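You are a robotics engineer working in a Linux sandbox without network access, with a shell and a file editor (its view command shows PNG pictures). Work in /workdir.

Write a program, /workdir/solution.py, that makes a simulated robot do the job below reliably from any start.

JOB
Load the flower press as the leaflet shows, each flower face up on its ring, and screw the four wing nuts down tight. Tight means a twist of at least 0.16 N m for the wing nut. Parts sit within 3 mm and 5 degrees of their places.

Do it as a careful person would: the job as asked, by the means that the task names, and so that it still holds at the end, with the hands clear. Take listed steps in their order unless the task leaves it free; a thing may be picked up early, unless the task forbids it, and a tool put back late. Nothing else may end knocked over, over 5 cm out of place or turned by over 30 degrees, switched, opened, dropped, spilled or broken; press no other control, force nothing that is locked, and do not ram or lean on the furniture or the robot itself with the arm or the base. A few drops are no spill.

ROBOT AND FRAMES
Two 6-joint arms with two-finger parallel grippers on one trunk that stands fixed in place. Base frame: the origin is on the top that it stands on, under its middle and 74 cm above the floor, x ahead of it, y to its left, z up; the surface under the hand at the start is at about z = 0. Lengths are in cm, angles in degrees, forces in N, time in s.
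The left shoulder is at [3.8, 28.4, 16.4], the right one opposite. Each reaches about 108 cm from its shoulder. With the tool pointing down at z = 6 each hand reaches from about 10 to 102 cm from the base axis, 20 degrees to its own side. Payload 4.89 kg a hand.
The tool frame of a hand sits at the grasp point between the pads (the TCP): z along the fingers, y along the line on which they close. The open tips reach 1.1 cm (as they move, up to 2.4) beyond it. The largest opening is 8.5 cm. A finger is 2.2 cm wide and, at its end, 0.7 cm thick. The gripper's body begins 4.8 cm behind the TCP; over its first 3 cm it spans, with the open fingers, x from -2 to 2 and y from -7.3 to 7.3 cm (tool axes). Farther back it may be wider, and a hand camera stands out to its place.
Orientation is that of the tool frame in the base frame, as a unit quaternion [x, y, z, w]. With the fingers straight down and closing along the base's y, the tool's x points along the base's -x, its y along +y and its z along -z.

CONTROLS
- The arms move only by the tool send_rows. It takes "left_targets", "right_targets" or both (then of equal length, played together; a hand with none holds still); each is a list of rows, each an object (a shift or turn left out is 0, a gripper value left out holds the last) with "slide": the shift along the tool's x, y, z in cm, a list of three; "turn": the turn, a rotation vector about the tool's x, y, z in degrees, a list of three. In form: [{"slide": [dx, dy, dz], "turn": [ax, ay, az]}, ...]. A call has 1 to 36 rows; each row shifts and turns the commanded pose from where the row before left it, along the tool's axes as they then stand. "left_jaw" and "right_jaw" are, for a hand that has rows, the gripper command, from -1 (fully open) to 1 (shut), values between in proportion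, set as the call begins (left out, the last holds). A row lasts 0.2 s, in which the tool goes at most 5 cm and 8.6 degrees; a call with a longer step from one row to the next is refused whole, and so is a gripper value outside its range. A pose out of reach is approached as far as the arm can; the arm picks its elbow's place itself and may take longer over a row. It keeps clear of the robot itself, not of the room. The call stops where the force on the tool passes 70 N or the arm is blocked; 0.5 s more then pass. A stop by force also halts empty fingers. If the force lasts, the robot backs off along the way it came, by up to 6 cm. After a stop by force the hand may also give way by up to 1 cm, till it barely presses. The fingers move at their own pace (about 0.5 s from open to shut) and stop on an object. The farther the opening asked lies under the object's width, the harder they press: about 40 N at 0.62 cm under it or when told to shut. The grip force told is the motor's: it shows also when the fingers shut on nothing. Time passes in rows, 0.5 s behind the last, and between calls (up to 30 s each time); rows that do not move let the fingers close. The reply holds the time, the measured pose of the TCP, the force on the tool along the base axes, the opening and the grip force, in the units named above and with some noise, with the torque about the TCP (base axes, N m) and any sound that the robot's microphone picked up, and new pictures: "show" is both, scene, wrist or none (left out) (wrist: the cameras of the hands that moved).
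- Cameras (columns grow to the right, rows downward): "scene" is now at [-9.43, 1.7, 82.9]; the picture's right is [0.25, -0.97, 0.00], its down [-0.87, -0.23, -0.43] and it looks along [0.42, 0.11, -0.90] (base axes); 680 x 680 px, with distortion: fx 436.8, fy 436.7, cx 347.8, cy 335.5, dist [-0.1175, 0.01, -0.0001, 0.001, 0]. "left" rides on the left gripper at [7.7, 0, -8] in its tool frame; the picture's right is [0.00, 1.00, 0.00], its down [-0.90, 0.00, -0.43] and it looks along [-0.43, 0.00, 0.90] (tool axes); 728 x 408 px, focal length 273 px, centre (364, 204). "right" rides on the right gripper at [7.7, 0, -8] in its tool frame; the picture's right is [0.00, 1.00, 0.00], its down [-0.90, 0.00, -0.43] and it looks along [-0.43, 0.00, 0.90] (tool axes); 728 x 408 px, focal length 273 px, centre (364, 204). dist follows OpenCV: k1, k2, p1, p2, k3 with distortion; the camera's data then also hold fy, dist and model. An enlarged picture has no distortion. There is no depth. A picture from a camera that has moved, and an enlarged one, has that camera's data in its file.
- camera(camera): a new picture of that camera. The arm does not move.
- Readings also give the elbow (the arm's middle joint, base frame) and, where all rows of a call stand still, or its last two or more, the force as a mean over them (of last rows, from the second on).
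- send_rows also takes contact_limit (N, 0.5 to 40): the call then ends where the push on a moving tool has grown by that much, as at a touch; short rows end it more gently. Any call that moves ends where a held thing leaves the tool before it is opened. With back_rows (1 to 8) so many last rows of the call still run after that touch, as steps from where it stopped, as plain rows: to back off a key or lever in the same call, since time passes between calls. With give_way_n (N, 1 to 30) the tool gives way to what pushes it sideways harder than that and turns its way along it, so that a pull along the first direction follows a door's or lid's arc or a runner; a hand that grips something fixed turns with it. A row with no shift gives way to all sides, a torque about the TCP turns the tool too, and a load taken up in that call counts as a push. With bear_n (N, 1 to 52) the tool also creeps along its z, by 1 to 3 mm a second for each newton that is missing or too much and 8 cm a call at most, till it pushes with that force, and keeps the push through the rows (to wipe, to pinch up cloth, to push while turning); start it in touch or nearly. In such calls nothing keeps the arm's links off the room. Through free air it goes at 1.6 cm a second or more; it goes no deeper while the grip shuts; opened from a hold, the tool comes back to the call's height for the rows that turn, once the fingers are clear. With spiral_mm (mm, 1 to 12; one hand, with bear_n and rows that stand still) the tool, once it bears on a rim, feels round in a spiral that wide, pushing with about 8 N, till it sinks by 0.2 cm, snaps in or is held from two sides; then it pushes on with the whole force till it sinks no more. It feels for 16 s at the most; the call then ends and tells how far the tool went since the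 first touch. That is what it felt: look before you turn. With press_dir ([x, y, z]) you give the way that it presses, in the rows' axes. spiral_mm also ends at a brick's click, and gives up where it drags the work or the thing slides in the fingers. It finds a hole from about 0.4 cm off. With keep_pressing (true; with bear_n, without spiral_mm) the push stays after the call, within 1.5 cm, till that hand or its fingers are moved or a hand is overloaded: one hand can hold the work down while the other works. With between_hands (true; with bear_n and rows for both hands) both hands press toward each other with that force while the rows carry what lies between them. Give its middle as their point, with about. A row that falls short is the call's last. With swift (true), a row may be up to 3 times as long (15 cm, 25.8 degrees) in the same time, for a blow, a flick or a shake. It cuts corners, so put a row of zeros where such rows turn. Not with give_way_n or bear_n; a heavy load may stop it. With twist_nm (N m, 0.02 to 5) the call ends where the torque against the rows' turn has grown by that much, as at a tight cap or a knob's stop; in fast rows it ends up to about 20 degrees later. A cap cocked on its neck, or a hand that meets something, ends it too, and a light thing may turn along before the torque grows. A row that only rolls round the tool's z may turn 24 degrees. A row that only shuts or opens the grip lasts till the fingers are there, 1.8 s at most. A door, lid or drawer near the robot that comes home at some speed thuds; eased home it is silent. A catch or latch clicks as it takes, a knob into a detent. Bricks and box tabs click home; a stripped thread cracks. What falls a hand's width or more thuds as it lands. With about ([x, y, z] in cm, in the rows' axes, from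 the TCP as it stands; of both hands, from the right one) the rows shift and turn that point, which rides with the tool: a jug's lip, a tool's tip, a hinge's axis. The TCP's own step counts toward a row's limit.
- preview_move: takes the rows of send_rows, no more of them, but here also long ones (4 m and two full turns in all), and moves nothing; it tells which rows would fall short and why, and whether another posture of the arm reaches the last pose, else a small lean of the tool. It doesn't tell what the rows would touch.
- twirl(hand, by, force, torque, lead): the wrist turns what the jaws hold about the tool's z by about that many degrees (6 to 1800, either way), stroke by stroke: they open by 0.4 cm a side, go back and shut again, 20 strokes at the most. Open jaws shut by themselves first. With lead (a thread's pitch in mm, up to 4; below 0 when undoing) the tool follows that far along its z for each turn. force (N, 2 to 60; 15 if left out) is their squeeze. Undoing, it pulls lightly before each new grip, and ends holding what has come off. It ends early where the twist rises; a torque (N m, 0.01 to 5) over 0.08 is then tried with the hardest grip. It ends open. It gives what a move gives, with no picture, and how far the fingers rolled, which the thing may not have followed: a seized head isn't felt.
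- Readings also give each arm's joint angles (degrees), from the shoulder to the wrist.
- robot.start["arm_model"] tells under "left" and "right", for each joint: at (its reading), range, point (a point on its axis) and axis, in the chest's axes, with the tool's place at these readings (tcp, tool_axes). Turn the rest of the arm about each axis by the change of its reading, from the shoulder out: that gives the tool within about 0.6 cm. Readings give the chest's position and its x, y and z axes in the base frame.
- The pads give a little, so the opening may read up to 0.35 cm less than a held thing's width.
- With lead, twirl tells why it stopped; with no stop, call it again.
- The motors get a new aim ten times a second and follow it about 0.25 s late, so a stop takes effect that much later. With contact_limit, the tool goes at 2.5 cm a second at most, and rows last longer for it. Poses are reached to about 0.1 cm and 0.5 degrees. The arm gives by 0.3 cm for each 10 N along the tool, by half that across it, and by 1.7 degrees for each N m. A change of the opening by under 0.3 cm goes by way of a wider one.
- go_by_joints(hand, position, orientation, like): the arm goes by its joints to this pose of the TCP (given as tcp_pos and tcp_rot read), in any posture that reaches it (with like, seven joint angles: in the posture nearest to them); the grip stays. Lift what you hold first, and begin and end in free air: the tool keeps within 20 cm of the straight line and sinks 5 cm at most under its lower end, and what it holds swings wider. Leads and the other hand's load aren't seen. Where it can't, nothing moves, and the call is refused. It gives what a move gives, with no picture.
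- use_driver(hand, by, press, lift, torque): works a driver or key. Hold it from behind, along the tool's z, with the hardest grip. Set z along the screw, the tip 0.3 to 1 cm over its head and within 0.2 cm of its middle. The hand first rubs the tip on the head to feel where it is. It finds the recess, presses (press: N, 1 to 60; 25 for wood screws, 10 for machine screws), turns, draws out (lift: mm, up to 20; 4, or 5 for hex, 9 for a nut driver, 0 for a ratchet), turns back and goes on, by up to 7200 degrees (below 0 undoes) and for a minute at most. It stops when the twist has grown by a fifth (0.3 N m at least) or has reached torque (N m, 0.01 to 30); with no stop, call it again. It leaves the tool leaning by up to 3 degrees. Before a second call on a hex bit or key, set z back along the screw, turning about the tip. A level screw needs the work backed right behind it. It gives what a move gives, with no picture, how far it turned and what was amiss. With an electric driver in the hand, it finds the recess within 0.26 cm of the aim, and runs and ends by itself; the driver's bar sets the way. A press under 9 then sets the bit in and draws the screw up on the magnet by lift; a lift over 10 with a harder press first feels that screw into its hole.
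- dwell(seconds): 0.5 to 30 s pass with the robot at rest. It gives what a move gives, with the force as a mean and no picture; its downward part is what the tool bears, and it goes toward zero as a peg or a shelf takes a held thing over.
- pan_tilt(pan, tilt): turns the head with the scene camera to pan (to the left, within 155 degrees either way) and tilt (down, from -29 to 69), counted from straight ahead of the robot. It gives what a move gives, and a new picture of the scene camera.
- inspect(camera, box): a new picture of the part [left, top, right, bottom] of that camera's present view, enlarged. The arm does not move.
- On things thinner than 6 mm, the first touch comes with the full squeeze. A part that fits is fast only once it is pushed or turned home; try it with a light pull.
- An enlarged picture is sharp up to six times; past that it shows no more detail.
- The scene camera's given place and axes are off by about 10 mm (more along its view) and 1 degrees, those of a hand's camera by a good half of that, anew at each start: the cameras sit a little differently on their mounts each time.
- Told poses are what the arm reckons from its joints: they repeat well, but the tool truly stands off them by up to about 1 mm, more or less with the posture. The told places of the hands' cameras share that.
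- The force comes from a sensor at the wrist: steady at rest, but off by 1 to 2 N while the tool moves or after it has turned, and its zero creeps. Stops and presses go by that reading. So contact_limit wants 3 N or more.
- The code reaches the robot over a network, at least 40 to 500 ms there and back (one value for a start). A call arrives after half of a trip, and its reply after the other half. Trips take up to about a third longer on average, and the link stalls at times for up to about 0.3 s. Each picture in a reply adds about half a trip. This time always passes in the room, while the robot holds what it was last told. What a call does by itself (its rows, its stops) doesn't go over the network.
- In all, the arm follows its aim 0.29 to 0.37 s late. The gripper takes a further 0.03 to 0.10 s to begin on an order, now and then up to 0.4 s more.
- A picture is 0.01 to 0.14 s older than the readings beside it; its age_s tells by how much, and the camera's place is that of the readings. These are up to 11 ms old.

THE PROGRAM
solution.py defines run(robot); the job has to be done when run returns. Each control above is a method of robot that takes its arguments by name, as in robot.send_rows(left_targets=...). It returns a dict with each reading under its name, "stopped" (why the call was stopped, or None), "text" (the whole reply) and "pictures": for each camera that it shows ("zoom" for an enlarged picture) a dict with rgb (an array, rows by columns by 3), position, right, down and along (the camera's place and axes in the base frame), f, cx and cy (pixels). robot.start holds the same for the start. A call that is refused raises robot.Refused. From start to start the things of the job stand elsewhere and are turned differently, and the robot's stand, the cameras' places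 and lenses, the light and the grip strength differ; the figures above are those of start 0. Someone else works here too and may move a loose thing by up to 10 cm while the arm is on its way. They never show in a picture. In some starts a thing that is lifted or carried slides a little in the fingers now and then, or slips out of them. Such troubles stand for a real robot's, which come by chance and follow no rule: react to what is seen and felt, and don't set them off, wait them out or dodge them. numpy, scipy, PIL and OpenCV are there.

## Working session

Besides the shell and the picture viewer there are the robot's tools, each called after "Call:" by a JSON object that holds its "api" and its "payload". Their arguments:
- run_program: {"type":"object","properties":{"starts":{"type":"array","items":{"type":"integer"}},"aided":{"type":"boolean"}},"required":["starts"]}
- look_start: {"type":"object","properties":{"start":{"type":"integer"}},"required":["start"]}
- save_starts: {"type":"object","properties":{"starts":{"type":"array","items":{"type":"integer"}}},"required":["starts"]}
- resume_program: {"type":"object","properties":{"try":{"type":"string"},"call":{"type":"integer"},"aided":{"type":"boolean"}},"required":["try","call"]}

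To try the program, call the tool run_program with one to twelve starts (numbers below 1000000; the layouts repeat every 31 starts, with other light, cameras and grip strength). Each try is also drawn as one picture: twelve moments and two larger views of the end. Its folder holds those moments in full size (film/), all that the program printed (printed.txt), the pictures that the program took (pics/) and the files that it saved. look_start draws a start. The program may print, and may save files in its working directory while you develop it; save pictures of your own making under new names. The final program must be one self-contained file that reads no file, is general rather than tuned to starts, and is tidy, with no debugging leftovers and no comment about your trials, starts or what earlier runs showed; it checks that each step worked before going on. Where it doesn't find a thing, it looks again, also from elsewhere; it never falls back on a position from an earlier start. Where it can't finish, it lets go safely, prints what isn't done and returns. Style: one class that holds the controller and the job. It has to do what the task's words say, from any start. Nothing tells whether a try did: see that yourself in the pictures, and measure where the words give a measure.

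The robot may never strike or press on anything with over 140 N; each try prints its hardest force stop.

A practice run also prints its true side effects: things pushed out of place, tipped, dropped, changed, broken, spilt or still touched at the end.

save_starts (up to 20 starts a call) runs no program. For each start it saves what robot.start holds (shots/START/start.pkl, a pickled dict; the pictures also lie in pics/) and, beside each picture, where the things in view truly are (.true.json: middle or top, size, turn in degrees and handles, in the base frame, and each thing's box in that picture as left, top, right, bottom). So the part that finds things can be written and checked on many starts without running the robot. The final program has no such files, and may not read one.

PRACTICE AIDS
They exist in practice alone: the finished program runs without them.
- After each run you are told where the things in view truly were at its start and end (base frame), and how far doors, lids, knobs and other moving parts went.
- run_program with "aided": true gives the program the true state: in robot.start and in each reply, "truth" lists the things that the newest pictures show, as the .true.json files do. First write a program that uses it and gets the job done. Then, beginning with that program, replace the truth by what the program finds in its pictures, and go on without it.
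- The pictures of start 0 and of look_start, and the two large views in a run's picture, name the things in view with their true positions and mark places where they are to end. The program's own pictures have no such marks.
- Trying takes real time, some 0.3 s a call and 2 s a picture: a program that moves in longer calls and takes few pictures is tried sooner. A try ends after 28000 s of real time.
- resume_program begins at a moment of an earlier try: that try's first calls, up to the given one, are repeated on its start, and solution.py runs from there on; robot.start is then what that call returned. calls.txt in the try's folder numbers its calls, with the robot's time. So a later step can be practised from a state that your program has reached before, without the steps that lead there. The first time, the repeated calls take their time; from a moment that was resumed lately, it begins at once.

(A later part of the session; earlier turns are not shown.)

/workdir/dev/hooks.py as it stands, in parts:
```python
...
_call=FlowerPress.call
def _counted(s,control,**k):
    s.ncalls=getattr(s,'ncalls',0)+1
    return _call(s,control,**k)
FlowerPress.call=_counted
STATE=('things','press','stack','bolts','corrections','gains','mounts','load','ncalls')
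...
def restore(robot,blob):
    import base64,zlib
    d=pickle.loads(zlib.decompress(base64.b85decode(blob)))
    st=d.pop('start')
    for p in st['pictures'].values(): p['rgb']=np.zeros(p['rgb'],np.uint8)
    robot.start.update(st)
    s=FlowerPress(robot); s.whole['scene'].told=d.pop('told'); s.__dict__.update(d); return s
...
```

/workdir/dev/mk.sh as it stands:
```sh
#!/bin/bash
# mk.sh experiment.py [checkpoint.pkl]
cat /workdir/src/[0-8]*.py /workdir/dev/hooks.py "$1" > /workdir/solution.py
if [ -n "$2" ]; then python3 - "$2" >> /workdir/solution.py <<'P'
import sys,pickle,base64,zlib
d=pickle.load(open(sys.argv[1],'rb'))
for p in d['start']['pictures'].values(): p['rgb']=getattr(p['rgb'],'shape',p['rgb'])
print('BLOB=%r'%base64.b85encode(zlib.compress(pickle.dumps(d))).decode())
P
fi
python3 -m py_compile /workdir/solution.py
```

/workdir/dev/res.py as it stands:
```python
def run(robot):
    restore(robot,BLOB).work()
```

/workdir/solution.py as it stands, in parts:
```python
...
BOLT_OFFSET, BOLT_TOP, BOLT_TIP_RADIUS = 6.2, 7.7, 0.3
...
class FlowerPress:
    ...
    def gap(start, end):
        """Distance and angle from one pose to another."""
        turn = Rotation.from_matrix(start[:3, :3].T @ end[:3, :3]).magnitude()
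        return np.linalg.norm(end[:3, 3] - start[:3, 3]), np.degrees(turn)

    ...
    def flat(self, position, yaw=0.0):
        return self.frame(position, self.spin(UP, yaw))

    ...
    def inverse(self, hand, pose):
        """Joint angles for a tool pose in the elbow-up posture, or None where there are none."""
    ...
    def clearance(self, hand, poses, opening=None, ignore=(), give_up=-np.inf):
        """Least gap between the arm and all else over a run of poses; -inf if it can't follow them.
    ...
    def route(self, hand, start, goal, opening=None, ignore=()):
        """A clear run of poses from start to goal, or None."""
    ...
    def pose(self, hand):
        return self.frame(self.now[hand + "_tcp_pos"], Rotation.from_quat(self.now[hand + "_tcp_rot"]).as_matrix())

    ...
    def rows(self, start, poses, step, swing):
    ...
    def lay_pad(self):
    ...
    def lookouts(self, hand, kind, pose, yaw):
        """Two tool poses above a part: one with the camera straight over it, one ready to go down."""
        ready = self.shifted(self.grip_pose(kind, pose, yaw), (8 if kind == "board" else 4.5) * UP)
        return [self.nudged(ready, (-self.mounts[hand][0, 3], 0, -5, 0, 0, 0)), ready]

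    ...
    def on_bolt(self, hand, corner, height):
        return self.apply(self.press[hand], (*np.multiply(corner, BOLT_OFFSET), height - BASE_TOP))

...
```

```bash
cd /workdir; cat runs/038_start0/log.txt | cut -c1-260
```

```text
[40s #21] calibrate right 8 [ 0.47  0.15  0.28 -0.16 -0.01  0.29] [30.64 12.92  1.8 ] -0.125 0.02
[89s #44] calibrate left 8 [ 0.26  0.2  -0.44  0.37  0.43 -0.4 ] [30.44 12.96  1.8 ] -0.003 0.01
[116s #52] head [-0.2   0.32  0.98 -0.86 -0.32 -0.19] 0.005
[116s #52] [('pot', 60, 63), ('leaflet', 53, 4), ('wall', 72, 3), ('stack', 30, 13), ('bolts', 30, 13), ('pad', 26, 52), ('pad', 48, 42), ('pad', 25, 32), ('board', 24, -7), ('daisy', 47, 19), ('daisy', 46, 12), ('daisy', 46, -3), ('daisy', 46, 5), ('gerbera',
[116s #52] checkpoint s1
[116s #52] plan 0.719 left [25.82 52.35] 1 180 -90.003
[123s #54] close 0.889 [25.95 52.46  3.2   0.    0.   72.32]
[142s #62] head sees 0.994
[142s #62] grip change [ 0.12 -0.12  0.   -0.   -0.   -0.38]
[144s #63] down left [30.53, 20.31, 14.46] F [0.1, 0.4, 0.5] T [0.1, -0.01, 0.0] w 0.68 39.2 
[146s #64] down left [30.55, 20.09, 10.06] F [-0.2, -1.2, -0.8] T [0.01, 0.0, 0.03] w 0.68 39.8 
[146s #65] head sees 1.0
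[146s #65] grip change [-0.03 -0.02 -0.    0.    0.    0.03]
[147s #66] down left [30.5, 19.89, 8.78] F [-0.1, 0.2, -0.7] T [-0.05, 0.0, 0.04] w 0.68 39.3 
[153s #70] head sees 0.961
[153s #70] laid pad [ 0.09  0.03 -0.24  0.04  0.05  0.25]
[153s #70] checkpoint s2
[165s #73] rings 0.95 [-0.03 -0.04  0.    0.    0.    0.26] [(np.float64(0.53), [-0.07, -0.15]), (np.float64(0.53), [-0.05, -0.05]), (np.float64(0.47), [0.27, 0.04]), (np.float64(0.44), [-0.2, -0.13])]
[165s #73] pick daisy left [46.77 19.03  2.3 ] 330
[168s #75] sight daisy 1.0 [46.67 19.03  2.3 ] 0.0
[170s #77] sight daisy 1.0 [46.62 19.07  2.3 ] 0.0
[170s #77] locate daisy [46.67 19.03  2.18] miss 0.011
[176s #82] gripped left [46.66, 19.01, 3.94] F [0.6, -0.1, 0.3] T [0.0, 0.07, 0.0] w 3.95 1.1 
[178s #84] in hand daisy 0.722 [ 0.02 -0.03  0.    0.    0.    0.  ]
[182s #87] in hand daisy 0.75 [ 0.06  0.02  0.    0.    0.   -0.  ]
[190s #93] rings 0.978 [-0.07 -0.05  0.    0.    0.    0.21] [(np.float64(1.0), [-0.08, -0.06]), (np.float64(0.53), [0.18, -0.1]), (np.float64(0.5), [-0.05, -0.03]), (np.float64(0.39), [-0.25, 0.33])]
[190s #93] pick daisy left [46.46 11.82  2.3 ] 330
[193s #95] sight daisy 1.0 [46.49 11.84  2.3 ] 0.0
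[195s #97] sight daisy 1.0 [46.45 11.86  2.3 ] 0.0
[195s #97] locate daisy [46.49 11.84  2.21] miss 0.002
[202s #102] gripped left [46.53, 11.84, 3.96] F [0.1, -0.4, -0.2] T [0.04, 0.02, 0.0] w 3.95 0.7 
[203s #104] in hand daisy 0.722 [ 0.06 -0.01  0.   -0.   -0.   -0.  ]
[206s #107] in hand daisy 0.722 [-0.04  0.   -0.   -0.    0.    0.  ]
[212s #113] rings 0.956 [-0.01 -0.05  0.    0.    0.    0.21] [(np.float64(1.0), [-0.05, -0.06]), (np.float64(1.0), [-0.02, -0.02]), (np.float64(0.33), [0.09, -0.02]), (np.float64(0.5), [0.36, -0.05])]
[212s #113] pick daisy left [46.32  4.59  2.3 ] 330
[215s #115] sight daisy 1.0 [46.33  4.65  2.3 ] 0.0
[217s #117] sight daisy 1.0 [46.32  4.65  2.3 ] 0.0
[217s #117] locate daisy [46.33  4.65  2.29] miss 0.003
[224s #122] gripped left [46.34, 4.62, 4.05] F [0.6, 0.4, 0.0] T [-0.05, 0.08, 0.01] w 3.95 0.9 
[225s #124] in hand daisy 0.75 [ 0.02 -0.04  0.    0.    0.    0.  ]
[231s #127] in hand daisy 0.778 [-0.08 -0.04  0.   -0.    0.   -0.  ]
[239s #133] rings 0.95 [-0.04 -0.05  0.    0.    0.    0.24] [(np.float64(1.0), [-0.06, -0.07]), (np.float64(1.0), [-0.03, -0.02]), (np.float64(1.0), [0.02, -0.14]), (np.float64(0.58), [-0.28, 0.07])]
[239s #133] pick daisy left [46.16 -2.61  2.3 ] 300
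[242s #135] sight daisy 1.0 [46.16 -2.57  2.3 ] 0.0
[244s #137] sight daisy 1.0 [46.14 -2.53  2.3 ] 0.0
[244s #137] locate daisy [46.16 -2.57  2.22] miss 0.003
[251s #142] gripped left [46.19, -2.59, 4.02] F [0.0, 0.4, -0.1] T [-0.06, 0.0, 0.01] w 3.93 1.3 
[252s #144] in hand daisy 0.75 [ 0.01 -0.05  0.    0.   -0.    0.  ]
[256s #147] in hand daisy 0.778 [ 0.01  0.02  0.    0.    0.   -0.  ]
[265s #156] rings 0.911 [-0.04 -0.02  0.    0.    0.    0.22] [(np.float64(1.0), [-0.06, -0.05]), (np.float64(1.0), [-0.03, -0.01]), (np.float64(1.0), [0.01, -0.13]), (np.float64(1.0), [-0.0, -0.05])]
[265s #156] checkpoint s3
[265s #156] plan 0.929 left [48.25 42.47] 1 0 -90.003
[269s #158] close 0.828 [48.06 42.31  3.2   0.    0.   79.13]
[290s #166] head sees 0.989
[290s #166] grip change [ 0.04 -0.15 -0.   -0.    0.    0.33]
[291s #167] down left [30.65, 20.27, 14.37] F [-0.8, 0.5, -0.7] T [-0.07, -0.06, 0.11] w 0.68 39.3 
[293s #168] down left [30.62, 20.06, 10.73] F [0.6, -0.4, 0.1] T [0.08, 0.03, -0.08] w 0.68 39.8 
[293s #169] head sees 0.989
[293s #169] grip change [-0.01  0.01  0.    0.    0.    0.02]
[295s #170] down left [30.69, 19.82, 9.4] F [0.3, 1.6, 0.4] T [-0.01, -0.01, 0.02] w 0.68 39.6 
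[301s #174] head sees 0.961
[301s #174] laid pad [ 0.08 -0.01 -0.16 -0.    0.11 -0.19]
[301s #174] checkpoint s4
[312s #177] rings 0.95 [-0.   -0.04  0.    0.    0.   -0.19] [(np.float64(0.44), [0.14, 0.01])]
[312s #177] pick gerbera left [ 46.   -10.45   2.3 ] 300
[316s #179] sight gerbera 1.0 [ 45.96 -10.57   2.3 ] 0.0
[317s #181] sight gerbera 1.0 [ 45.99 -10.54   2.3 ] 0.0
[317s #181] locate gerbera [ 45.96 -10.57   2.27] miss 0.036
[328s #190] gripped left [46.01, -10.6, 3.76] F [-0.4, 0.2, 0.3] T [-0.03, -0.06, 0.0] w 5.36 0.9 
[330s #192] in hand gerbera 0.694 [-0.03  0.04  0.    0.   -0.   -0.  ]
[334s #195] in hand gerbera 0.75 [ 0.05  0.06 -0.    0.    0.   -0.  ]
[342s #203] rings 0.856 [ 0.   -0.05  0.    0.    0.   -0.22] [(np.float64(1.0), [0.06, -0.13])]
[342s #203] checkpoint s5
[342s #203] plan 1.238 left [24.95 32.39] -1 180 179.997
[345s #205] close 0.95 [25.04 32.42  3.2   0.    0.   14.87]
[358s #212] head sees 0.978
[358s #212] grip change [-0.29  0.36  0.   -0.    0.    2.77]
[360s #213] down left [37.46, 12.93, 14.2] F [0.5, -0.1, -0.2] T [0.0, 0.03, 0.0] w 0.68 39.9 
[362s #214] down left [37.34, 12.96, 13.05] F [0.4, 1.6, 0.4] T [-0.09, 0.08, 0.1] w 0.73 39.8 stopped in row 5 (left hand): the force on the tool changed by as much as was asked; the commanded pose now lies on the row's line, as far along as the tool got
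[363s #216] head sees 0.978
[363s #216] grip change [ 0.45 -0.02  0.    0.   -0.   -0.19]
[365s #217] down left [37.83, 12.99, 14.49] F [0.1, 0.2, -0.1] T [0.0, -0.02, 0.05] w 0.68 39.9 
[366s #218] down left [37.66, 12.86, 11.86] F [0.4, -0.3, 0.3] T [0.02, -0.05, -0.06] w 0.68 39.5 
[366s #219] head sees 0.967
[366s #219] grip change [ 0.02  0.02  0.   -0.   -0.   -0.07]
[368s #220] down left [37.55, 13.01, 10.81] F [2.3, -0.1, 1.0] T [-0.03, 0.01, 0.07] w 0.68 39.8 
[374s #224] head sees 0.967
[374s #224] laid pad [-0.05  0.05 -0.19  0.01  0.06  0.4 ]
[374s #224] checkpoint s6
[374s #224] pick board left [24.09 -7.45  3.95] 300
[377s #226] sight board 0.829 [24.04 -7.67  3.79] 22.041
[379s #228] sight board 0.934 [24.03 -7.64  3.8 ] 22.05
[379s #228] locate board [24.03 -7.67  3.75] miss 0.009
[385s #232] gripped left [24.01, -7.65, 6.7] F [0.6, 0.1, 0.8] T [0.0, 0.03, -0.01] w 2.96 39.5 
[386s #234] in hand board 0.651 [-0.05  0.02  0.01  0.12 -0.   -0.02]
[389s #236] in hand board 0.605 [-0.04 -0.02 -0.04 -0.6   0.28  0.11]
[396s #238] board short 0.012
[399s #240] checkpoint s7
[400s #242] bolts [(np.float64(0.29), [-0.54, 0.05]), (np.float64(0.24), [0.24, 0.12]), (np.float64(0.28), [-0.13, 0.25]), (np.float64(0.29), [0.26, -0.07])]
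[400s #242] pick washer right [ 39.74 -22.25   2.  ] -1.848
[408s #245] sight washer 0.986 [ 40.05 -22.33   2.  ] 0.0
[409s #247] sight washer 1.0 [ 40.04 -22.34   2.  ] 0.0
[409s #247] locate washer [ 40.05 -22.33   1.97] miss 0.018
[416s #252] gripped right [40.09, -22.36, 3.75] F [0.2, -0.5, -0.1] T [0.06, 0.01, -0.01] w 2.39 18.6 
[417s #254] in hand washer 0.861 [ 0.03 -0.03  0.   -0.   -0.   -0.  ]
[421s #256] tip 0.854 [-0.08  0.07  0.  ]
[423s #258] in hand washer 0.847 [ 0.01  0.01  0.   -0.   -0.    0.  ]
[430s #264] threaded washer 0.929
[434s #268] bolts [(np.float64(0.64), [-0.06, 0.02]), (np.float64(0.19), [0.35, 0.21]), (np.float64(0.22), [-0.12, 0.23]), (np.float64(0.32), [0.24, -0.02])]
[434s #268] pick washer right [ 34.78 -22.09   2.  ] -1.848
[438s #270] sight washer 0.986 [ 35.07 -22.33   2.  ] 0.0
[440s #272] sight washer 1.0 [ 35.03 -22.34   2.  ] 0.0
[440s #272] locate washer [ 35.07 -22.33   1.92] miss 0.014
[446s #276] gripped right [35.13, -22.29, 3.67] F [-0.1, 0.0, 0.5] T [0.01, 0.0, -0.01] w 2.39 18.8 
[447s #278] in hand washer 0.958 [ 0.03  0.03  0.    0.    0.   -0.  ]
[450s #280] tip 0.922 [-0.05  0.    0.  ]
[452s #282] in hand washer 0.875 [-0.05  0.01  0.   -0.   -0.   -0.  ]
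[460s #288] threaded washer 0.977
[463s #292] bolts [(np.float64(0.68), [-0.04, 0.05]), (np.float64(0.85), [0.05, 0.03]), (np.float64(0.31), [-0.2, 0.41]), (np.float64(0.26), [0.25, -0.22])]
[463s #292] pick washer right [ 29.82 -22.25   2.  ] -1.848
[467s #294] sight washer 0.972 [ 30.06 -22.33   2.  ] 0.0
[469s #296] sight washer 1.0 [ 30.04 -22.34   2.  ] 0.0
[469s #296] locate washer [ 30.06 -22.33   1.95] miss 0.012
[475s #300] gripped right [30.1, -22.3, 3.73] F [0.3, 0.1, 0.1] T [-0.02, 0.05, 0.0] w 2.39 18.5 
[476s #302] in hand washer 0.944 [-0.   -0.02  0.    0.   -0.   -0.  ]
[480s #304] tip 0.864 [-0.05  0.01  0.  ]
[481s #306] in hand washer 0.986 [-0.04  0.02  0.    0.    0.    0.  ]
[489s #312] threaded washer 0.951
[493s #316] bolts [(np.float64(0.67), [-0.03, 0.03]), (np.float64(0.85), [0.05, -0.02]), (np.float64(0.82), [-0.03, 0.05]), (np.float64(0.24), [0.21, -0.33])]
[493s #316] pick washer right [ 25.02 -22.41   2.  ] -1.848
[496s #318] sight washer 0.972 [ 25.08 -22.32   2.  ] 0.0
[498s #320] sight washer 1.0 [ 25.06 -22.32   2.  ] 0.0
[498s #320] locate washer [ 25.08 -22.32   1.97] miss 0.003
[504s #324] gripped right [25.14, -22.34, 3.71] F [0.1, 0.2, -0.3] T [-0.03, 0.02, 0.0] w 2.39 15.3 
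[505s #326] in hand washer 0.917 [ 0.04 -0.07  0.    0.    0.    0.  ]
[511s #329] SETBACK the right hand did not get to [21. 26. 19.]: it fell short
[511s #330] in hand washer 0.653 [-0.07  0.06  0.    0.    0.   -0.  ]
[529s #339] bolts [(np.float64(0.64), [-0.04, 0.03]), (np.float64(0.86), [0.06, 0.02]), (np.float64(0.83), [-0.04, 0.09]), (np.float64(0.24), [0.26, -0.08])]
[529s #339] pick washer right [ 25.16 -22.55   2.  ] -1.848
[533s #341] sight washer 0.972 [ 25.17 -22.36   2.  ] 0.0
[534s #343] sight washer 1.0 [ 25.15 -22.34   2.  ] 0.0
[534s #343] locate washer [ 25.17 -22.36   1.95] miss 0.022
[540s #347] gripped right [25.14, -22.38, 3.8] F [-0.1, 0.0, 0.6] T [0.02, -0.01, 0.01] w 2.31 14.5 
[541s #349] in hand washer 0.875 [ 0.03 -0.08  0.   -0.   -0.   -0.  ]
[547s #352] SETBACK the right hand did not get to [21. 26. 19.]: it fell short
[547s #353] in hand washer 0.542 [-0.03  0.07  0.   -0.    0.    0.  ]
[565s #362] bolts [(np.float64(0.72), [-0.01, 0.0]), (np.float64(0.82), [0.08, -0.02]), (np.float64(0.83), [-0.01, 0.05]), (np.float64(0.25), [0.24, -0.29])]
[565s #362] pick washer right [ 25.27 -22.55   2.  ] -1.848
[568s #364] sight washer 0.986 [ 25.22 -22.39   2.  ] 0.0
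[570s #366] sight washer 1.0 [ 25.19 -22.39   2.  ] 0.0
[570s #366] locate washer [ 25.22 -22.39   1.93] miss 0.003
[576s #370] gripped right [25.17, -22.41, 3.63] F [0.0, 0.2, 0.0] T [-0.01, 0.0, -0.01] w 2.29 14.6 
[577s #372] in hand washer 0.917 [ 0.04 -0.04  0.    0.    0.    0.  ]
[583s #375] SETBACK the right hand did not get to [21. 26. 19.]: it fell short
[583s #376] in hand washer 0.681 [-0.13  0.06  0.    0.   -0.   -0.  ]
[601s #385] bolts [(np.float64(0.62), [-0.01, 0.02]), (np.float64(0.86), [0.07, -0.03]), (np.float64(0.83), [-0.01, 0.04]), (np.float64(0.25), [0.29, 0.0])]
[601s #385] pick washer right [ 25.18 -22.53   2.  ] -1.848
[605s #387] sight washer 0.972 [ 25.29 -22.49   2.  ] 0.0
[606s #389] sight washer 1.0 [ 25.24 -22.51   2.  ] 0.0
[606s #389] locate washer [ 25.29 -22.5    1.9 ] miss 0.018
[612s #393] gripped right [25.26, -22.43, 3.71] F [0.0, 0.5, -0.1] T [-0.08, 0.0, 0.0] w 2.29 12.9 
[613s #395] in hand washer 0.958 [ 0.05  0.02  0.    0.   -0.   -0.  ]
[619s #398] SETBACK the right hand did not get to [21. 26. 19.]: it fell short
[619s #399] in hand washer 0.917 [-0.07  0.06 -0.    0.    0.   -0.  ]
[636s #408] bolts [(np.float64(0.75), [-0.02, 0.03]), (np.float64(0.85), [0.07, 0.0]), (np.float64(0.83), [-0.02, 0.07]), (np.float64(0.26), [0.29, -0.04])]
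[636s #408] pick washer right [ 25.27 -22.76   2.  ] -1.848
[640s #410] sight washer 0.986 [ 25.33 -22.55   2.  ] 0.0
[642s #412] sight washer 1.0 [ 25.31 -22.56   2.  ] 0.0
[642s #412] locate washer [ 25.33 -22.55   1.97] miss 0.012
[648s #416] gripped right [25.36, -22.52, 3.77] F [0.1, 0.1, 0.1] T [-0.02, 0.0, 0.0] w 2.29 12.8 
[649s #418] in hand washer 0.931 [-0.06 -0.08  0.    0.    0.    0.  ]
[655s #421] SETBACK the right hand did not get to [21. 26. 19.]: it fell short
[655s #422] in hand washer 0.639 [ 0.2  0.1  0.  -0.   0.   0. ]
[672s #431] bolts [(np.float64(0.65), [-0.04, 0.04]), (np.float64(0.81), [0.05, 0.01]), (np.float64(0.85), [-0.03, 0.07]), (np.float64(0.24), [0.25, -0.33])]
[672s #431] pick washer right [ 25.2  -22.83   2.  ] -1.848
[676s #433] sight washer 1.0 [ 25.31 -22.66   2.  ] 0.0
[678s #435] sight washer 1.0 [ 25.3  -22.65   2.  ] 0.0
[678s #435] locate washer [ 25.31 -22.66   1.98] miss 0.016
[683s #439] gripped right [25.34, -22.68, 3.76] F [0.2, -0.2, -0.3] T [0.03, 0.01, 0.01] w 2.29 12.3 
[684s #441] in hand washer 0.944 [-0.04 -0.07  0.    0.    0.   -0.  ]
[690s #445] in hand washer 0.917 [-0.09  0.08  0.    0.   -0.   -0.  ]
```

View /workdir/runs/038_start0/film.png

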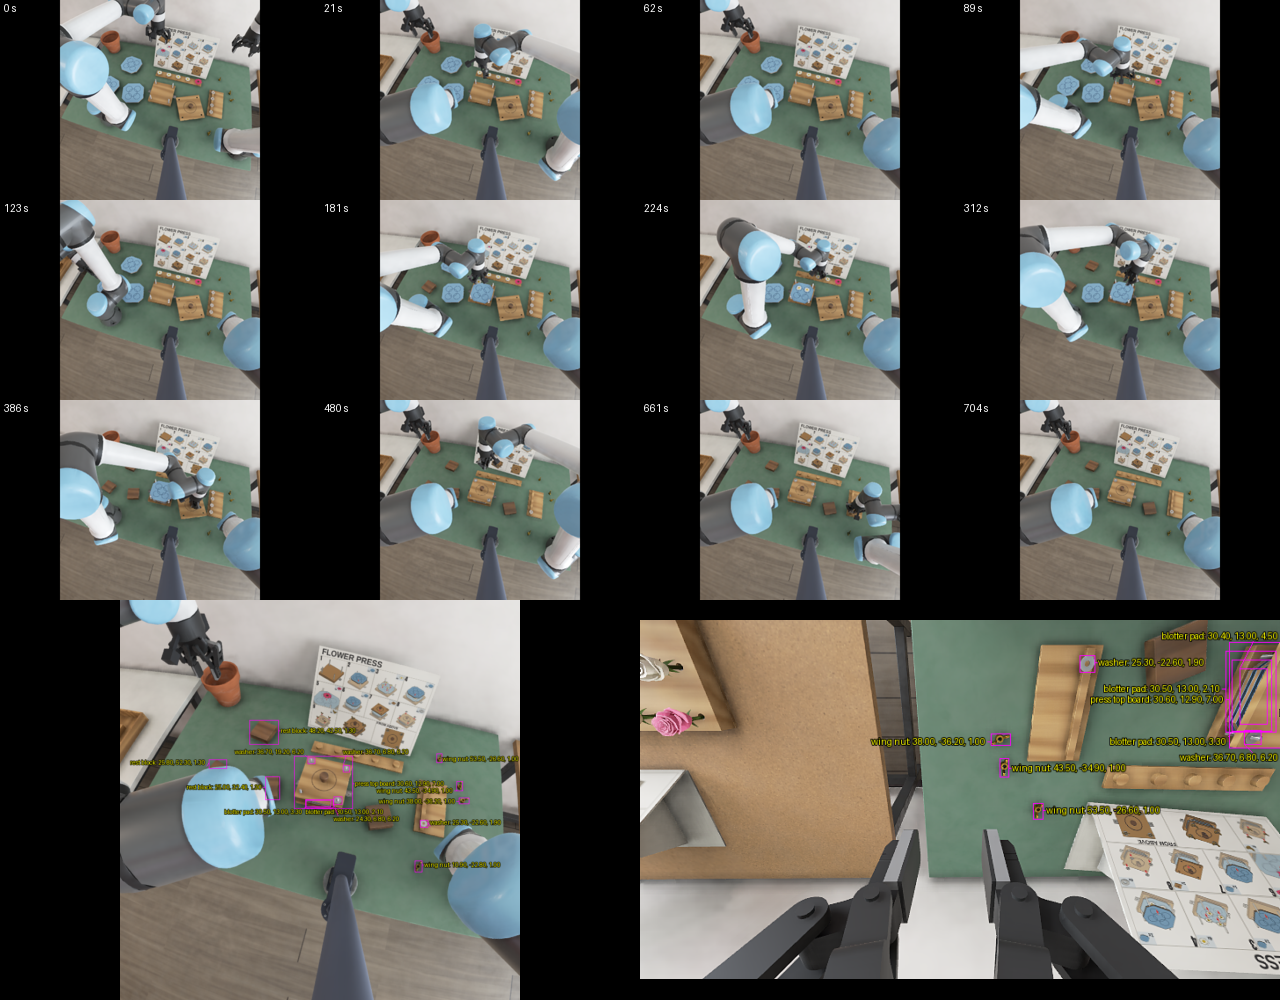

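```bash
cd /workdir; sed -n 326,334p runs/038_start0/calls.txt | cut -c1-500; ls runs/038_start0 | head -20; echo; grep -v -E "sight|in hand|rings|locate|gripped|pick " runs/038_start1/log.txt | cut -c1-220; echo; grep -v -E "sight|in hand|rings|locate|gripped|pick " runs/038_start2/log.txt | cut -c1-220
```

```text
326 505.5 s inspect
327 509.6 s send_rows
328 510.5 s send_rows
329 511.4 s send_rows
330 511.4 s inspect
331 515.4 s send_rows
332 518.2 s send_rows
333 519.3 s send_rows
334 520.7 s send_rows
calls.txt
ck_s1_52.pkl
ck_s2_70.pkl
ck_s3_156.pkl
ck_s4_174.pkl
ck_s5_203.pkl
ck_s6_224.pkl
ck_s7_240.pkl
film
film.png
log.txt
pics
printed.txt
solution.py

[43s #21] calibrate right 8 [ 0.07 -0.13  0.97  0.09  0.18 -0.21] [30.51  3.04  1.8 ] 0.044 0.012
[98s #44] calibrate left 8 [-0.05 -0.2   0.43  0.01 -0.42  0.35] [30.53  3.07  1.8 ] 0.057 0.011
[126s #52] head [-0.43 -0.28 -0.12  0.95 -0.27 -0.25] 0.006
[126s #52] [('pot', 60, 52), ('leaflet', 52, -3), ('wall', 72, -2), ('stack', 31, 3), ('bolts', 31, 3), ('pad', 50, 30), ('pad', 27, 47), ('pad', 21, 22), ('board', 18, -13), ('daisy', 46, 9), ('daisy', 46, 2), ('daisy',
[126s #52] checkpoint s1
[126s #52] plan 1.031 right [21.  21.7] 1 90 90.044
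[134s #54] close 0.983 [20.95 21.73  3.2   0.    0.   71.69]
[148s #61] head sees 0.989
[148s #61] grip change [-0.35 -0.03  0.   -0.   -0.   -0.12]
[150s #62] down right [30.55, -3.96, 14.17] F [0.3, -0.8, -0.6] T [0.07, 0.01, 0.04] w 0.67 37.7 
[152s #63] down right [30.48, -3.7, 9.85] F [-0.4, 0.9, 0.5] T [-0.15, -0.03, -0.04] w 0.67 37.6 
[152s #64] head sees 0.983
[152s #64] grip change [ 0.06 -0.08 -0.    0.    0.   -0.01]
[154s #65] down right [30.39, -3.57, 8.56] F [0.4, -0.6, -0.9] T [0.1, 0.01, 0.02] w 0.67 37.6 
[160s #69] head sees 0.956
[160s #69] laid pad [ 0.12 -0.17 -0.22  0.32  0.08  0.23]
[160s #69] checkpoint s2
[294s #165] checkpoint s3
[294s #165] plan -0.503 left [49.92 29.86] -1 270 -179.943
[303s #168] close 0.989 [49.83 29.91  3.2   0.    0.   12.93]
[319s #175] head sees 0.972
[319s #175] grip change [-0.2  -0.06  0.   -0.    0.    0.24]
[321s #176] down left [37.59, 3.0, 14.31] F [0.0, 0.0, 0.1] T [0.0, -0.06, 0.01] w 0.67 37.3 
[324s #177] down left [37.47, 2.98, 10.51] F [-0.2, 0.3, -0.1] T [-0.02, -0.06, 0.05] w 0.67 37.6 
[324s #178] head sees 0.983
[324s #178] grip change [-0.02 -0.02  0.    0.    0.   -0.03]
[325s #179] down left [37.17, 3.0, 9.35] F [2.5, -1.3, 0.4] T [0.0, 0.03, 0.02] w 0.67 37.3 
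[332s #183] head sees 0.956
[332s #183] laid pad [ 0.2  -0.02 -0.25  0.34  0.06  0.64]
[332s #183] checkpoint s4
[366s #208] checkpoint s5
[366s #208] plan 0.927 left [27.1  46.58] -1 90 -89.943
[371s #210] close 0.95 [27.13 46.45  3.2   0.    0.   18.06]
[388s #217] head sees 0.917
[388s #217] grip change [-0.27  0.05  0.    0.   -0.   -0.24]
[390s #218] down left [30.49, 10.03, 14.18] F [0.3, 0.3, -0.2] T [0.01, 0.03, -0.05] w 0.67 37.1 
[392s #219] down left [30.52, 9.92, 11.81] F [-0.3, -0.1, -0.5] T [-0.01, -0.02, 0.05] w 0.67 37.4 
[392s #220] head sees 0.928
[392s #220] grip change [-0.03 -0.05  0.   -0.    0.   -0.04]
[394s #221] down left [30.53, 9.84, 11.59] F [0.2, 0.3, 0.3] T [0.06, 0.01, -0.03] w 0.67 37.3 
[396s #223] head sees 0.939
[396s #223] grip change [ 0.02  0.03 -0.   -0.    0.    0.  ]
[398s #224] down left [30.43, 10.1, 14.18] F [-0.6, 0.0, 0.6] T [0.13, -0.02, 0.09] w 0.67 37.7 
[400s #225] down left [30.48, 9.91, 11.76] F [0.0, 0.2, -0.7] T [-0.04, 0.01, -0.01] w 0.67 38.1 
[400s #226] head sees 0.933
[400s #226] grip change [-0.   -0.02  0.    0.    0.   -0.03]
[401s #227] down left [30.49, 9.83, 11.36] F [-0.7, 0.2, -0.6] T [-0.04, -0.04, 0.11] w 0.67 37.3 
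[403s #229] head sees 0.944
[403s #229] grip change [ 0.03  0.04  0.   -0.    0.    0.01]
[405s #230] down left [30.42, 10.08, 14.3] F [-0.7, 0.2, 0.6] T [0.1, -0.04, 0.13] w 0.67 37.5 
[407s #231] down left [30.47, 9.88, 11.76] F [0.2, -0.5, 0.1] T [0.12, 0.01, -0.02] w 0.67 36.8 
[407s #232] head sees 0.95
[407s #232] grip change [-0.05 -0.03  0.    0.   -0.    0.05]
[409s #233] down left [30.46, 9.88, 11.76] F [0.2, 0.0, -0.1] T [0.04, 0.02, -0.02] w 0.67 37.9 
[411s #234] SETBACK the pad catches on the bolts
[433s #241] plan 0.825 left [26.65 47.98] -1 270 -89.943
[437s #243] close 0.983 [26.65 47.98  3.2   0.    0.   17.95]
[448s #248] SETBACK the pad did not come along
[455s #253] plan 0.448 left [27.5  46.22] -1 90 -89.943
[467s #256] close 0.856 [27.46 46.15  3.2   0.    0.   19.9 ]
[483s #263] head sees 0.983
[483s #263] grip change [-0.26  0.15  0.    0.    0.    0.1 ]
[485s #264] down left [30.39, 10.09, 14.25] F [0.1, 0.0, 0.5] T [0.12, 0.01, 0.0] w 0.67 36.7 
[487s #265] down left [30.46, 9.82, 11.77] F [0.3, -0.8, 0.1] T [0.11, 0.02, -0.04] w 0.67 37.6 
[487s #266] head sees 0.95
[487s #266] grip change [-0.09 -0.03  0.    0.    0.    0.06]
[489s #267] down left [30.37, 9.71, 10.93] F [0.0, 0.4, -0.5] T [-0.05, 0.0, 0.0] w 0.67 37.6 
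[493s #271] head sees 0.961
[493s #271] laid pad [ 0.07  0.94  1.51 18.33  0.25 -0.74]
[493s #271] SETBACK the pad lies askew in the press
[595s #313] SETBACK no loose pad is to be seen
[698s #356] SETBACK no loose pad is to be seen

[42s #21] calibrate right 8 [ 0.41  0.32  0.26 -0.18  0.19  0.54] [30.53 12.99  1.8 ] -0.121 0.014
[93s #44] calibrate left 8 [-0.14  0.37  0.15 -0.39 -0.26  0.16] [30.45 12.96  1.8 ] 0.032 0.014
[120s #52] head [-0.04  1.16  0.38 -1.33 -0.25 -0.64] 0.006
[120s #52] [('pot', 61, 63), ('leaflet', 52, 5), ('wall', 71, 4), ('stack', 30, 13), ('bolts', 30, 13), ('pad', 30, 56), ('pad', 49, 36), ('pad', 24, 31), ('board', 24, -8), ('daisy', 43, 6), ('daisy', 43, -1), ('daisy',
[120s #52] checkpoint s1
[120s #52] plan 0.785 left [23.77 30.51] 1 180 -89.968
[127s #54] close 0.961 [23.81 30.6   3.2   0.    0.   56.95]
[137s #59] SETBACK the pad did not come along
[146s #64] plan 0.834 left [29.99 55.87] 1 180 -89.968
[153s #66] close 0.961 [29.93 55.8   3.2   0.    0.   77.43]
[166s #73] head sees 0.978
[166s #73] grip change [ 0.06 -0.02  0.   -0.   -0.   -0.35]
[168s #74] down left [30.5, 20.26, 14.39] F [-0.1, 0.2, 0.0] T [0.06, -0.04, -0.01] w 0.69 35.4 
[171s #75] down left [30.36, 19.99, 10.01] F [-0.2, 0.1, -0.4] T [-0.04, 0.01, 0.04] w 0.69 35.5 
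[171s #76] head sees 0.978
[171s #76] grip change [-0.05  0.03 -0.    0.   -0.    0.13]
[172s #77] down left [30.41, 19.82, 8.77] F [0.0, 1.0, 0.2] T [0.0, -0.04, 0.04] w 0.69 36.0 
[178s #81] head sees 0.956
[178s #81] laid pad [ 0.1   0.01 -0.31  0.13 -0.16 -0.14]
[178s #81] checkpoint s2
[302s #173] checkpoint s3
[302s #173] plan 0.948 left [49.03 36.27] 1 0 -89.968
[306s #175] close 0.994 [48.97 36.32  3.2   0.    0.   81.25]
[328s #183] head sees 0.983
[328s #183] grip change [ 0.27  0.08 -0.   -0.    0.   -0.5 ]
[330s #184] down left [30.41, 20.48, 14.52] F [-0.2, -0.3, 0.1] T [0.04, 0.0, 0.0] w 0.69 35.6 
[332s #185] down left [30.24, 20.24, 10.71] F [0.9, -0.5, -0.4] T [0.05, 0.07, -0.13] w 0.69 36.4 
[332s #186] head sees 0.978
[332s #186] grip change [-0.05  0.02 -0.    0.   -0.    0.05]
[334s #187] down left [30.3, 19.97, 9.55] F [-1.0, 1.4, -0.1] T [-0.06, -0.03, 0.02] w 0.69 36.3 
[340s #191] head sees 0.961
[340s #191] laid pad [ 0.14  0.   -0.28  0.13 -0.09 -0.06]
[340s #191] checkpoint s4
[379s #216] checkpoint s5
[379s #216] SETBACK no hand has room to take a pad to the press
[384s #221] SETBACK no hand has room to take a pad to the press
[390s #226] SETBACK no hand has room to take a pad to the press
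[397s #231] SETBACK no hand has room to take a pad to the press
[403s #236] SETBACK no hand has room to take a pad to the press
```

```bash
cd /workdir; cat > dev/hooks_patch.py <<'P'
P
python3 - <<'P'
p='/workdir/dev/hooks.py'; s=open(p).read()
s=s.replace("""    return _call(s,control,**k)
""","""    r=_call(s,control,**k)
    keys=set(r)-{'text','pictures'}
    extra=[l for l in r['text'].splitlines() if l.split(':')[0] not in keys or l.split(':')[0] not in _START]
    print(f"#{s.ncalls} {control}",{a:(b if not a.endswith('targets') else len(b)) for a,b in k.items()},*[f"{h[0]}={r.get(h+'_tcp_pos')} j={r.get(h+'_joint angles')} w={r.get(h+'_width')} F={r.get(h+'_wrist_force')}" for h in ('left','right') if h+'_targets' in k],' | '.join(extra)[:600],file=open('text.txt','a'))
    return r
_START={'t','chest position','chest axes','head pan, tilt'}|{h+'_'+x for h in ('left','right') for x in ('tcp_pos','tcp_rot','wrist_force','torque','width','finger_force','joint angles','elbow')}
""")
open(p,'w').write(s)
P
rm dev/hooks_patch.py
dev/mk.sh dev/res.py runs/038_start1/ck_s5_208.pkl
cat >> solution.py <<'P'
def run(robot):
    s=restore(robot,BLOB)
    try: s.lay_pad()
    except RuntimeError as e: print(e)
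P
```

```text
(no output)
```

Call:
{"api": "resume_program", "payload": {"try": "runs/038_start1", "call": 208}}

```text
start 1: the program ran to its end; ended at 411 s after 26 calls; force stops 0; side effects: press pad1 is still touched; picture: runs/039_start1/film.png
truly, at the start (base frame, cm): blotter pad middle [21.0, 21.7, 2.9], turned -108.0 degrees; blotter pad middle [27.1, 46.5, 2.9], turned -72.0 degrees; blotter pad middle [49.8, 29.8, 2.9], turned -77.0 degrees; daisy head middle [45.7, 9.1, 2.3], turned -86.0 degrees; daisy head middle [46.2, 2.0, 2.3], turned -86.0 degrees; daisy head middle [46.6, -5.2, 2.3], turned -86.0 degrees; daisy head middle [47.1, -12.4, 2.3], turned -86.0 degrees; gerbera head middle [47.5, -20.4, 2.3], turned -86.0 degrees; press top board middle [17.8, -13.2, 4.6], turned -108.0 degrees; washer middle [32.1, -34.3, 1.9], turned -100.0 degrees; washer middle [37.0, -35.2, 1.9], turned -100.0 degrees; washer middle [41.9, -36.0, 1.9], turned -100.0 degrees; washer middle [46.8, -36.8, 1.9], turned -100.0 degrees; wing nut middle [34.1, -16.5, 1.0], turned -32.0 degrees; leaflet middle [62.2, -2.2, 13.3], turned -89.0 degrees; peg board middle [46.6, -5.6, 1.0], turned -86.0 degrees
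truly, at the end (base frame, cm): blotter pad middle [30.5, 2.8, 2.2], turned -180.0 degrees; blotter pad middle [30.4, 2.6, 12.7], turned 90.0 degrees; blotter pad middle [30.6, 3.0, 3.3], turned -179.0 degrees; daisy head middle [33.5, 5.8, 2.7], turned -101.0 degrees; daisy head middle [33.6, -0.1, 2.7], turned -11.0 degrees; daisy head middle [27.6, 0.0, 2.7], turned -71.0 degrees; daisy head middle [27.7, 5.9, 2.7], turned 18.0 degrees; gerbera head middle [30.5, 3.0, 3.9], turned -71.0 degrees; press top board middle [17.8, -13.2, 4.6], turned -108.0 degrees; washer middle [32.1, -34.3, 1.9], turned -100.0 degrees; washer middle [37.0, -35.2, 1.9], turned -100.0 degrees; washer middle [41.9, -36.0, 1.9], turned -100.0 degrees; washer middle [46.8, -36.8, 1.9], turned -100.0 degrees; wing nut middle [11.9, -30.8, 1.0], turned 92.0 degrees; wing nut middle [34.1, -16.5, 1.0], turned -32.0 degrees; wing nut middle [25.5, -43.7, 1.0], turned 125.0 degrees
the pad catches on the bolts
```

```bash
cd /workdir; tail -16 runs/039_start1/text.txt | cut -c1-700
```

```text
#219 send_rows {'left_targets': 5, 'contact_limit': 5} l=[30.46, 9.84, 11.76] j=[-8.2, -9.0, 0.0, 158.7, 132.6, 25.1, -19.0] w=0.67 F=[0.4, -0.6, -0.5] left joints allow a turn about the tool's z of: [150.0, -190.0]
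#220 inspect {'camera': 'scene', 'box': [316, 301, 429, 415]} 5.91 times; it has an f, cx and cy of its own
#221 send_rows {'left_targets': 3, 'contact_limit': 5} l=[30.36, 9.7, 11.12] j=[-7.8, -6.8, 0.0, 158.9, 134.8, 25.2, -19.2] w=0.67 F=[0.2, 0.2, 0.0] left hand out of reach, approached as far as the arm can: row 3 (row 3: the arm would meet the robot's body; short by 0.4 cm and 0.0 degrees) | left joints allow a turn about the tool's z of: [150.0, -190.0]
#222 send_rows {'left_targets': 5} l=[30.36, 9.67, 15.92] j=[-7.7, -19.9, 0.0, 154.8, 117.7, 25.2, -18.9] w=0.67 F=[-0.2, 0.5, -0.6] left joints allow a turn about the tool's z of: [150.0, -190.0]
#223 inspect {'camera': 'scene', 'box': [317, 293, 431, 406]} 5.92 times; it has an f, cx and cy of its own
#224 send_rows {'left_targets': 4, 'contact_limit': 5} l=[30.39, 10.01, 14.27] j=[-8.6, -16.9, 0.0, 156.5, 121.5, 25.3, -20.0] w=0.67 F=[-0.4, -0.1, 0.5] left joints allow a turn about the tool's z of: [150.0, -190.0]
#225 send_rows {'left_targets': 6, 'contact_limit': 5} l=[30.43, 9.92, 11.76] j=[-8.3, -9.3, 0.0, 158.5, 131.1, 25.3, -19.5] w=0.67 F=[0.0, -0.2, -0.6] left joints allow a turn about the tool's z of: [150.0, -190.0]
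#226 inspect {'camera': 'scene', 'box': [315, 301, 429, 415]} 5.91 times; it has an f, cx and cy of its own
#227 send_rows {'left_targets': 3, 'contact_limit': 5} l=[30.4, 9.68, 11.06] j=[-7.8, -6.5, 0.0, 159.2, 136.4, 25.2, -18.2] w=0.67 F=[-0.1, 0.4, -0.8] left hand out of reach, approached as far as the arm can: row 3 (row 3: the arm would meet the robot's body; short by 0.4 cm and 0.0 degrees) | left joints allow a turn about the tool's z of: [150.0, -190.0]
#228 send_rows {'left_targets': 5} l=[30.39, 9.71, 15.87] j=[-7.6, -19.8, 0.0, 154.8, 118.0, 25.3, -18.8] w=0.67 F=[0.2, 0.2, -0.9] left joints allow a turn about the tool's z of: [150.0, -190.0]
#229 inspect {'camera': 'scene', 'box': [317, 293, 430, 406]} 5.97 times; it has an f, cx and cy of its own
#230 send_rows {'left_targets': 4, 'contact_limit': 5} l=[30.42, 9.95, 14.23] j=[-8.4, -16.6, 0.0, 156.4, 121.8, 25.4, -19.4] w=0.67 F=[-0.7, 0.0, 0.4] left joints allow a turn about the tool's z of: [150.0, -190.0]
#231 send_rows {'left_targets': 5, 'contact_limit': 5} l=[30.36, 9.94, 11.77] j=[-8.6, -9.5, 0.0, 158.7, 130.9, 25.1, -20.3] w=0.67 F=[0.7, 0.2, 0.3] left joints allow a turn about the tool's z of: [150.0, -190.0]
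#232 inspect {'camera': 'scene', 'box': [315, 301, 429, 415]} 5.91 times; it has an f, cx and cy of its own
#233 send_rows {'left_targets': 3, 'contact_limit': 5} l=[30.39, 9.74, 11.19] j=[-8.0, -6.9, 0.0, 159.2, 135.0, 24.9, -19.1] w=0.67 F=[-0.3, -0.2, -0.2] left hand out of reach, approached as far as the arm can: row 2 (row 2: the arm would meet the robot's body; short by 0.3 cm and 0.0 degrees) | left joints allow a turn about the tool's z of: [0.0, -190.0]
#234 send_rows {'left_targets': 5} l=[30.37, 9.74, 15.91] j=[-7.8, -20.1, 0.0, 154.7, 117.3, 25.4, -19.1] w=0.67 F=[-0.5, -0.3, -1.2] left joints allow a turn about the tool's z of: [150.0, -190.0]
```

```bash
cd /workdir; dev/mk.sh dev/res.py runs/038_start0/ck_s7_240.pkl
cat >> solution.py <<'P'
def run(robot):
    s=restore(robot,BLOB)
    s.busy='right'
    for yaw in range(0,360,45):
        tip=s.on_bolt('right',(-1,1),BOLT_TOP)
        g=s.lookouts('right','washer',s.flat(tip),yaw)[0]
        poses=s.route('right',s.pose('right'),g,2.4)
        if not poses: print(yaw,'no route'); continue
        kept=[p for l,p in zip(poses,poses[1:]) if max(s.gap(l,p))>0.01]
        r=robot.preview_move(right_targets=s.rows(s.pose('right'),kept[::2]+[g],40,100)[:36])
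        print(yaw,g[:3,3],s.inverse('right',g),round(s.clearance('right',[g]),1),r['text'][:400])
P
```

```text
(no output)
```

Call:
{"api": "resume_program", "payload": {"try": "runs/038_start0", "call": 326}}

```text
start 0: the program ran to its end; ended at 506 s after 8 calls; force stops 0; side effects: press washer0 is still touched; picture: runs/040_start0/film.png
truly, at the start (base frame, cm): blotter pad middle [25.0, 32.4, 2.9], turned -75.0 degrees; blotter pad middle [25.8, 52.3, 2.9], turned -108.0 degrees; blotter pad middle [48.2, 42.5, 2.9], turned -101.0 degrees; daisy head middle [46.7, 19.1, 2.3], turned -91.0 degrees; daisy head middle [46.5, 11.9, 2.3], turned -91.0 degrees; daisy head middle [46.4, 4.7, 2.3], turned -91.0 degrees; daisy head middle [46.2, -2.5, 2.3], turned -91.0 degrees; gerbera head middle [46.1, -10.5, 2.3], turned -91.0 degrees; press top board middle [24.1, -7.6, 4.6], turned -68.0 degrees; washer middle [25.0, -22.2, 1.9], turned -90.0 degrees; washer middle [30.0, -22.2, 1.9], turned -90.0 degrees; washer middle [35.0, -22.2, 1.9], turned -90.0 degrees; washer middle [40.0, -22.2, 1.9], turned -90.0 degrees; wing nut middle [43.5, -34.9, 1.0], turned 174.0 degrees; wing nut middle [53.5, -26.6, 1.0], turned -13.0 degrees; wing nut middle [10.9, -22.8, 1.0], turned 160.0 degrees
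truly, at the end (base frame, cm): blotter pad middle [30.5, 13.0, 2.1], turned -90.0 degrees; blotter pad middle [30.5, 13.0, 3.3], turned 90.0 degrees; daisy head middle [33.3, 15.9, 2.7], turned -16.0 degrees; daisy head middle [33.4, 10.1, 2.7], turned -106.0 degrees; daisy head middle [27.6, 9.9, 2.7], turned 164.0 degrees; daisy head middle [27.5, 15.9, 2.7], turned -77.0 degrees; gerbera head middle [30.6, 12.8, 3.9], turned -77.0 degrees; press top board middle [30.6, 12.9, 7.0], turned -90.0 degrees; washer middle [24.9, -22.3, 5.9], turned -90.0 degrees; washer middle [36.7, 6.8, 6.2], turned -29.0 degrees; washer middle [24.3, 6.8, 6.2], turned -6.0 degrees; washer middle [36.7, 19.2, 6.2], turned -23.0 degrees; wing nut middle [53.5, -26.6, 1.0], turned -13.0 degrees; wing nut middle [10.9, -22.8, 1.0], turned 160.0 degrees; parts board middle [32.5, -25.0, 0.9], turned -90.0 degrees; rest block middle [24.1, -7.6, 1.3], turned -68.0 degrees
0 [32.19 19.14 18.96] [ 55.2   24.72  82.87 107.6   90.01  55.2 ] 7.6 every row is in reach
45 [29.92 24.6  18.96] [ 59.33  30.46  74.13 104.6   90.01  14.33] 5.2 every row is in reach
90 [24.46 26.87 18.96] [ 64.16  31.2   72.98 104.18  90.01 -25.84] 0.2 right hand would fall short: row 9, 10 (row 9: the arm would meet the other arm; short by 1.7 cm and 3.0 degrees; no clear posture reaches the last pose from here; it does with the tool turned by [-11.0, 11.0, 0.0] degrees about the base axes)
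135 [18.99 24.6  18.96] [ 67.57  26.52  80.2  106.72  90.01 -67.43] -2.2 right hand would fall short: row 10, 11 (row 10: the arm would meet the other arm; short by 2.4 cm and 7.0 degrees; no clear posture reaches the last pose from here)
180 [16.73 19.14 18.96] [  67.58   18.93   91.13  110.07   90.01 -112.42] -1.3 right hand would fall short: row 12 (row 12: the arm would meet the other arm; short by 1.9 cm and 6.0 degrees; no clear posture reaches the last pose from here; it does with the tool turned by [30.0, 0.0, 0.0] degrees about the base axes)
225 [18.99 13.67 18.96] [  63.31   12.57   99.5   112.07   90.01 -161.69] 2.6 every row is in reach
270 [24.46 11.41 18.96] [ 57.22  11.71 100.57 112.29  90.01 147.22] 6.7 every row is in reach
315 [29.92 13.67 18.96] [ 53.98  17.01  93.73 110.75  90.01  98.98] 7.6 every row is in reach
```

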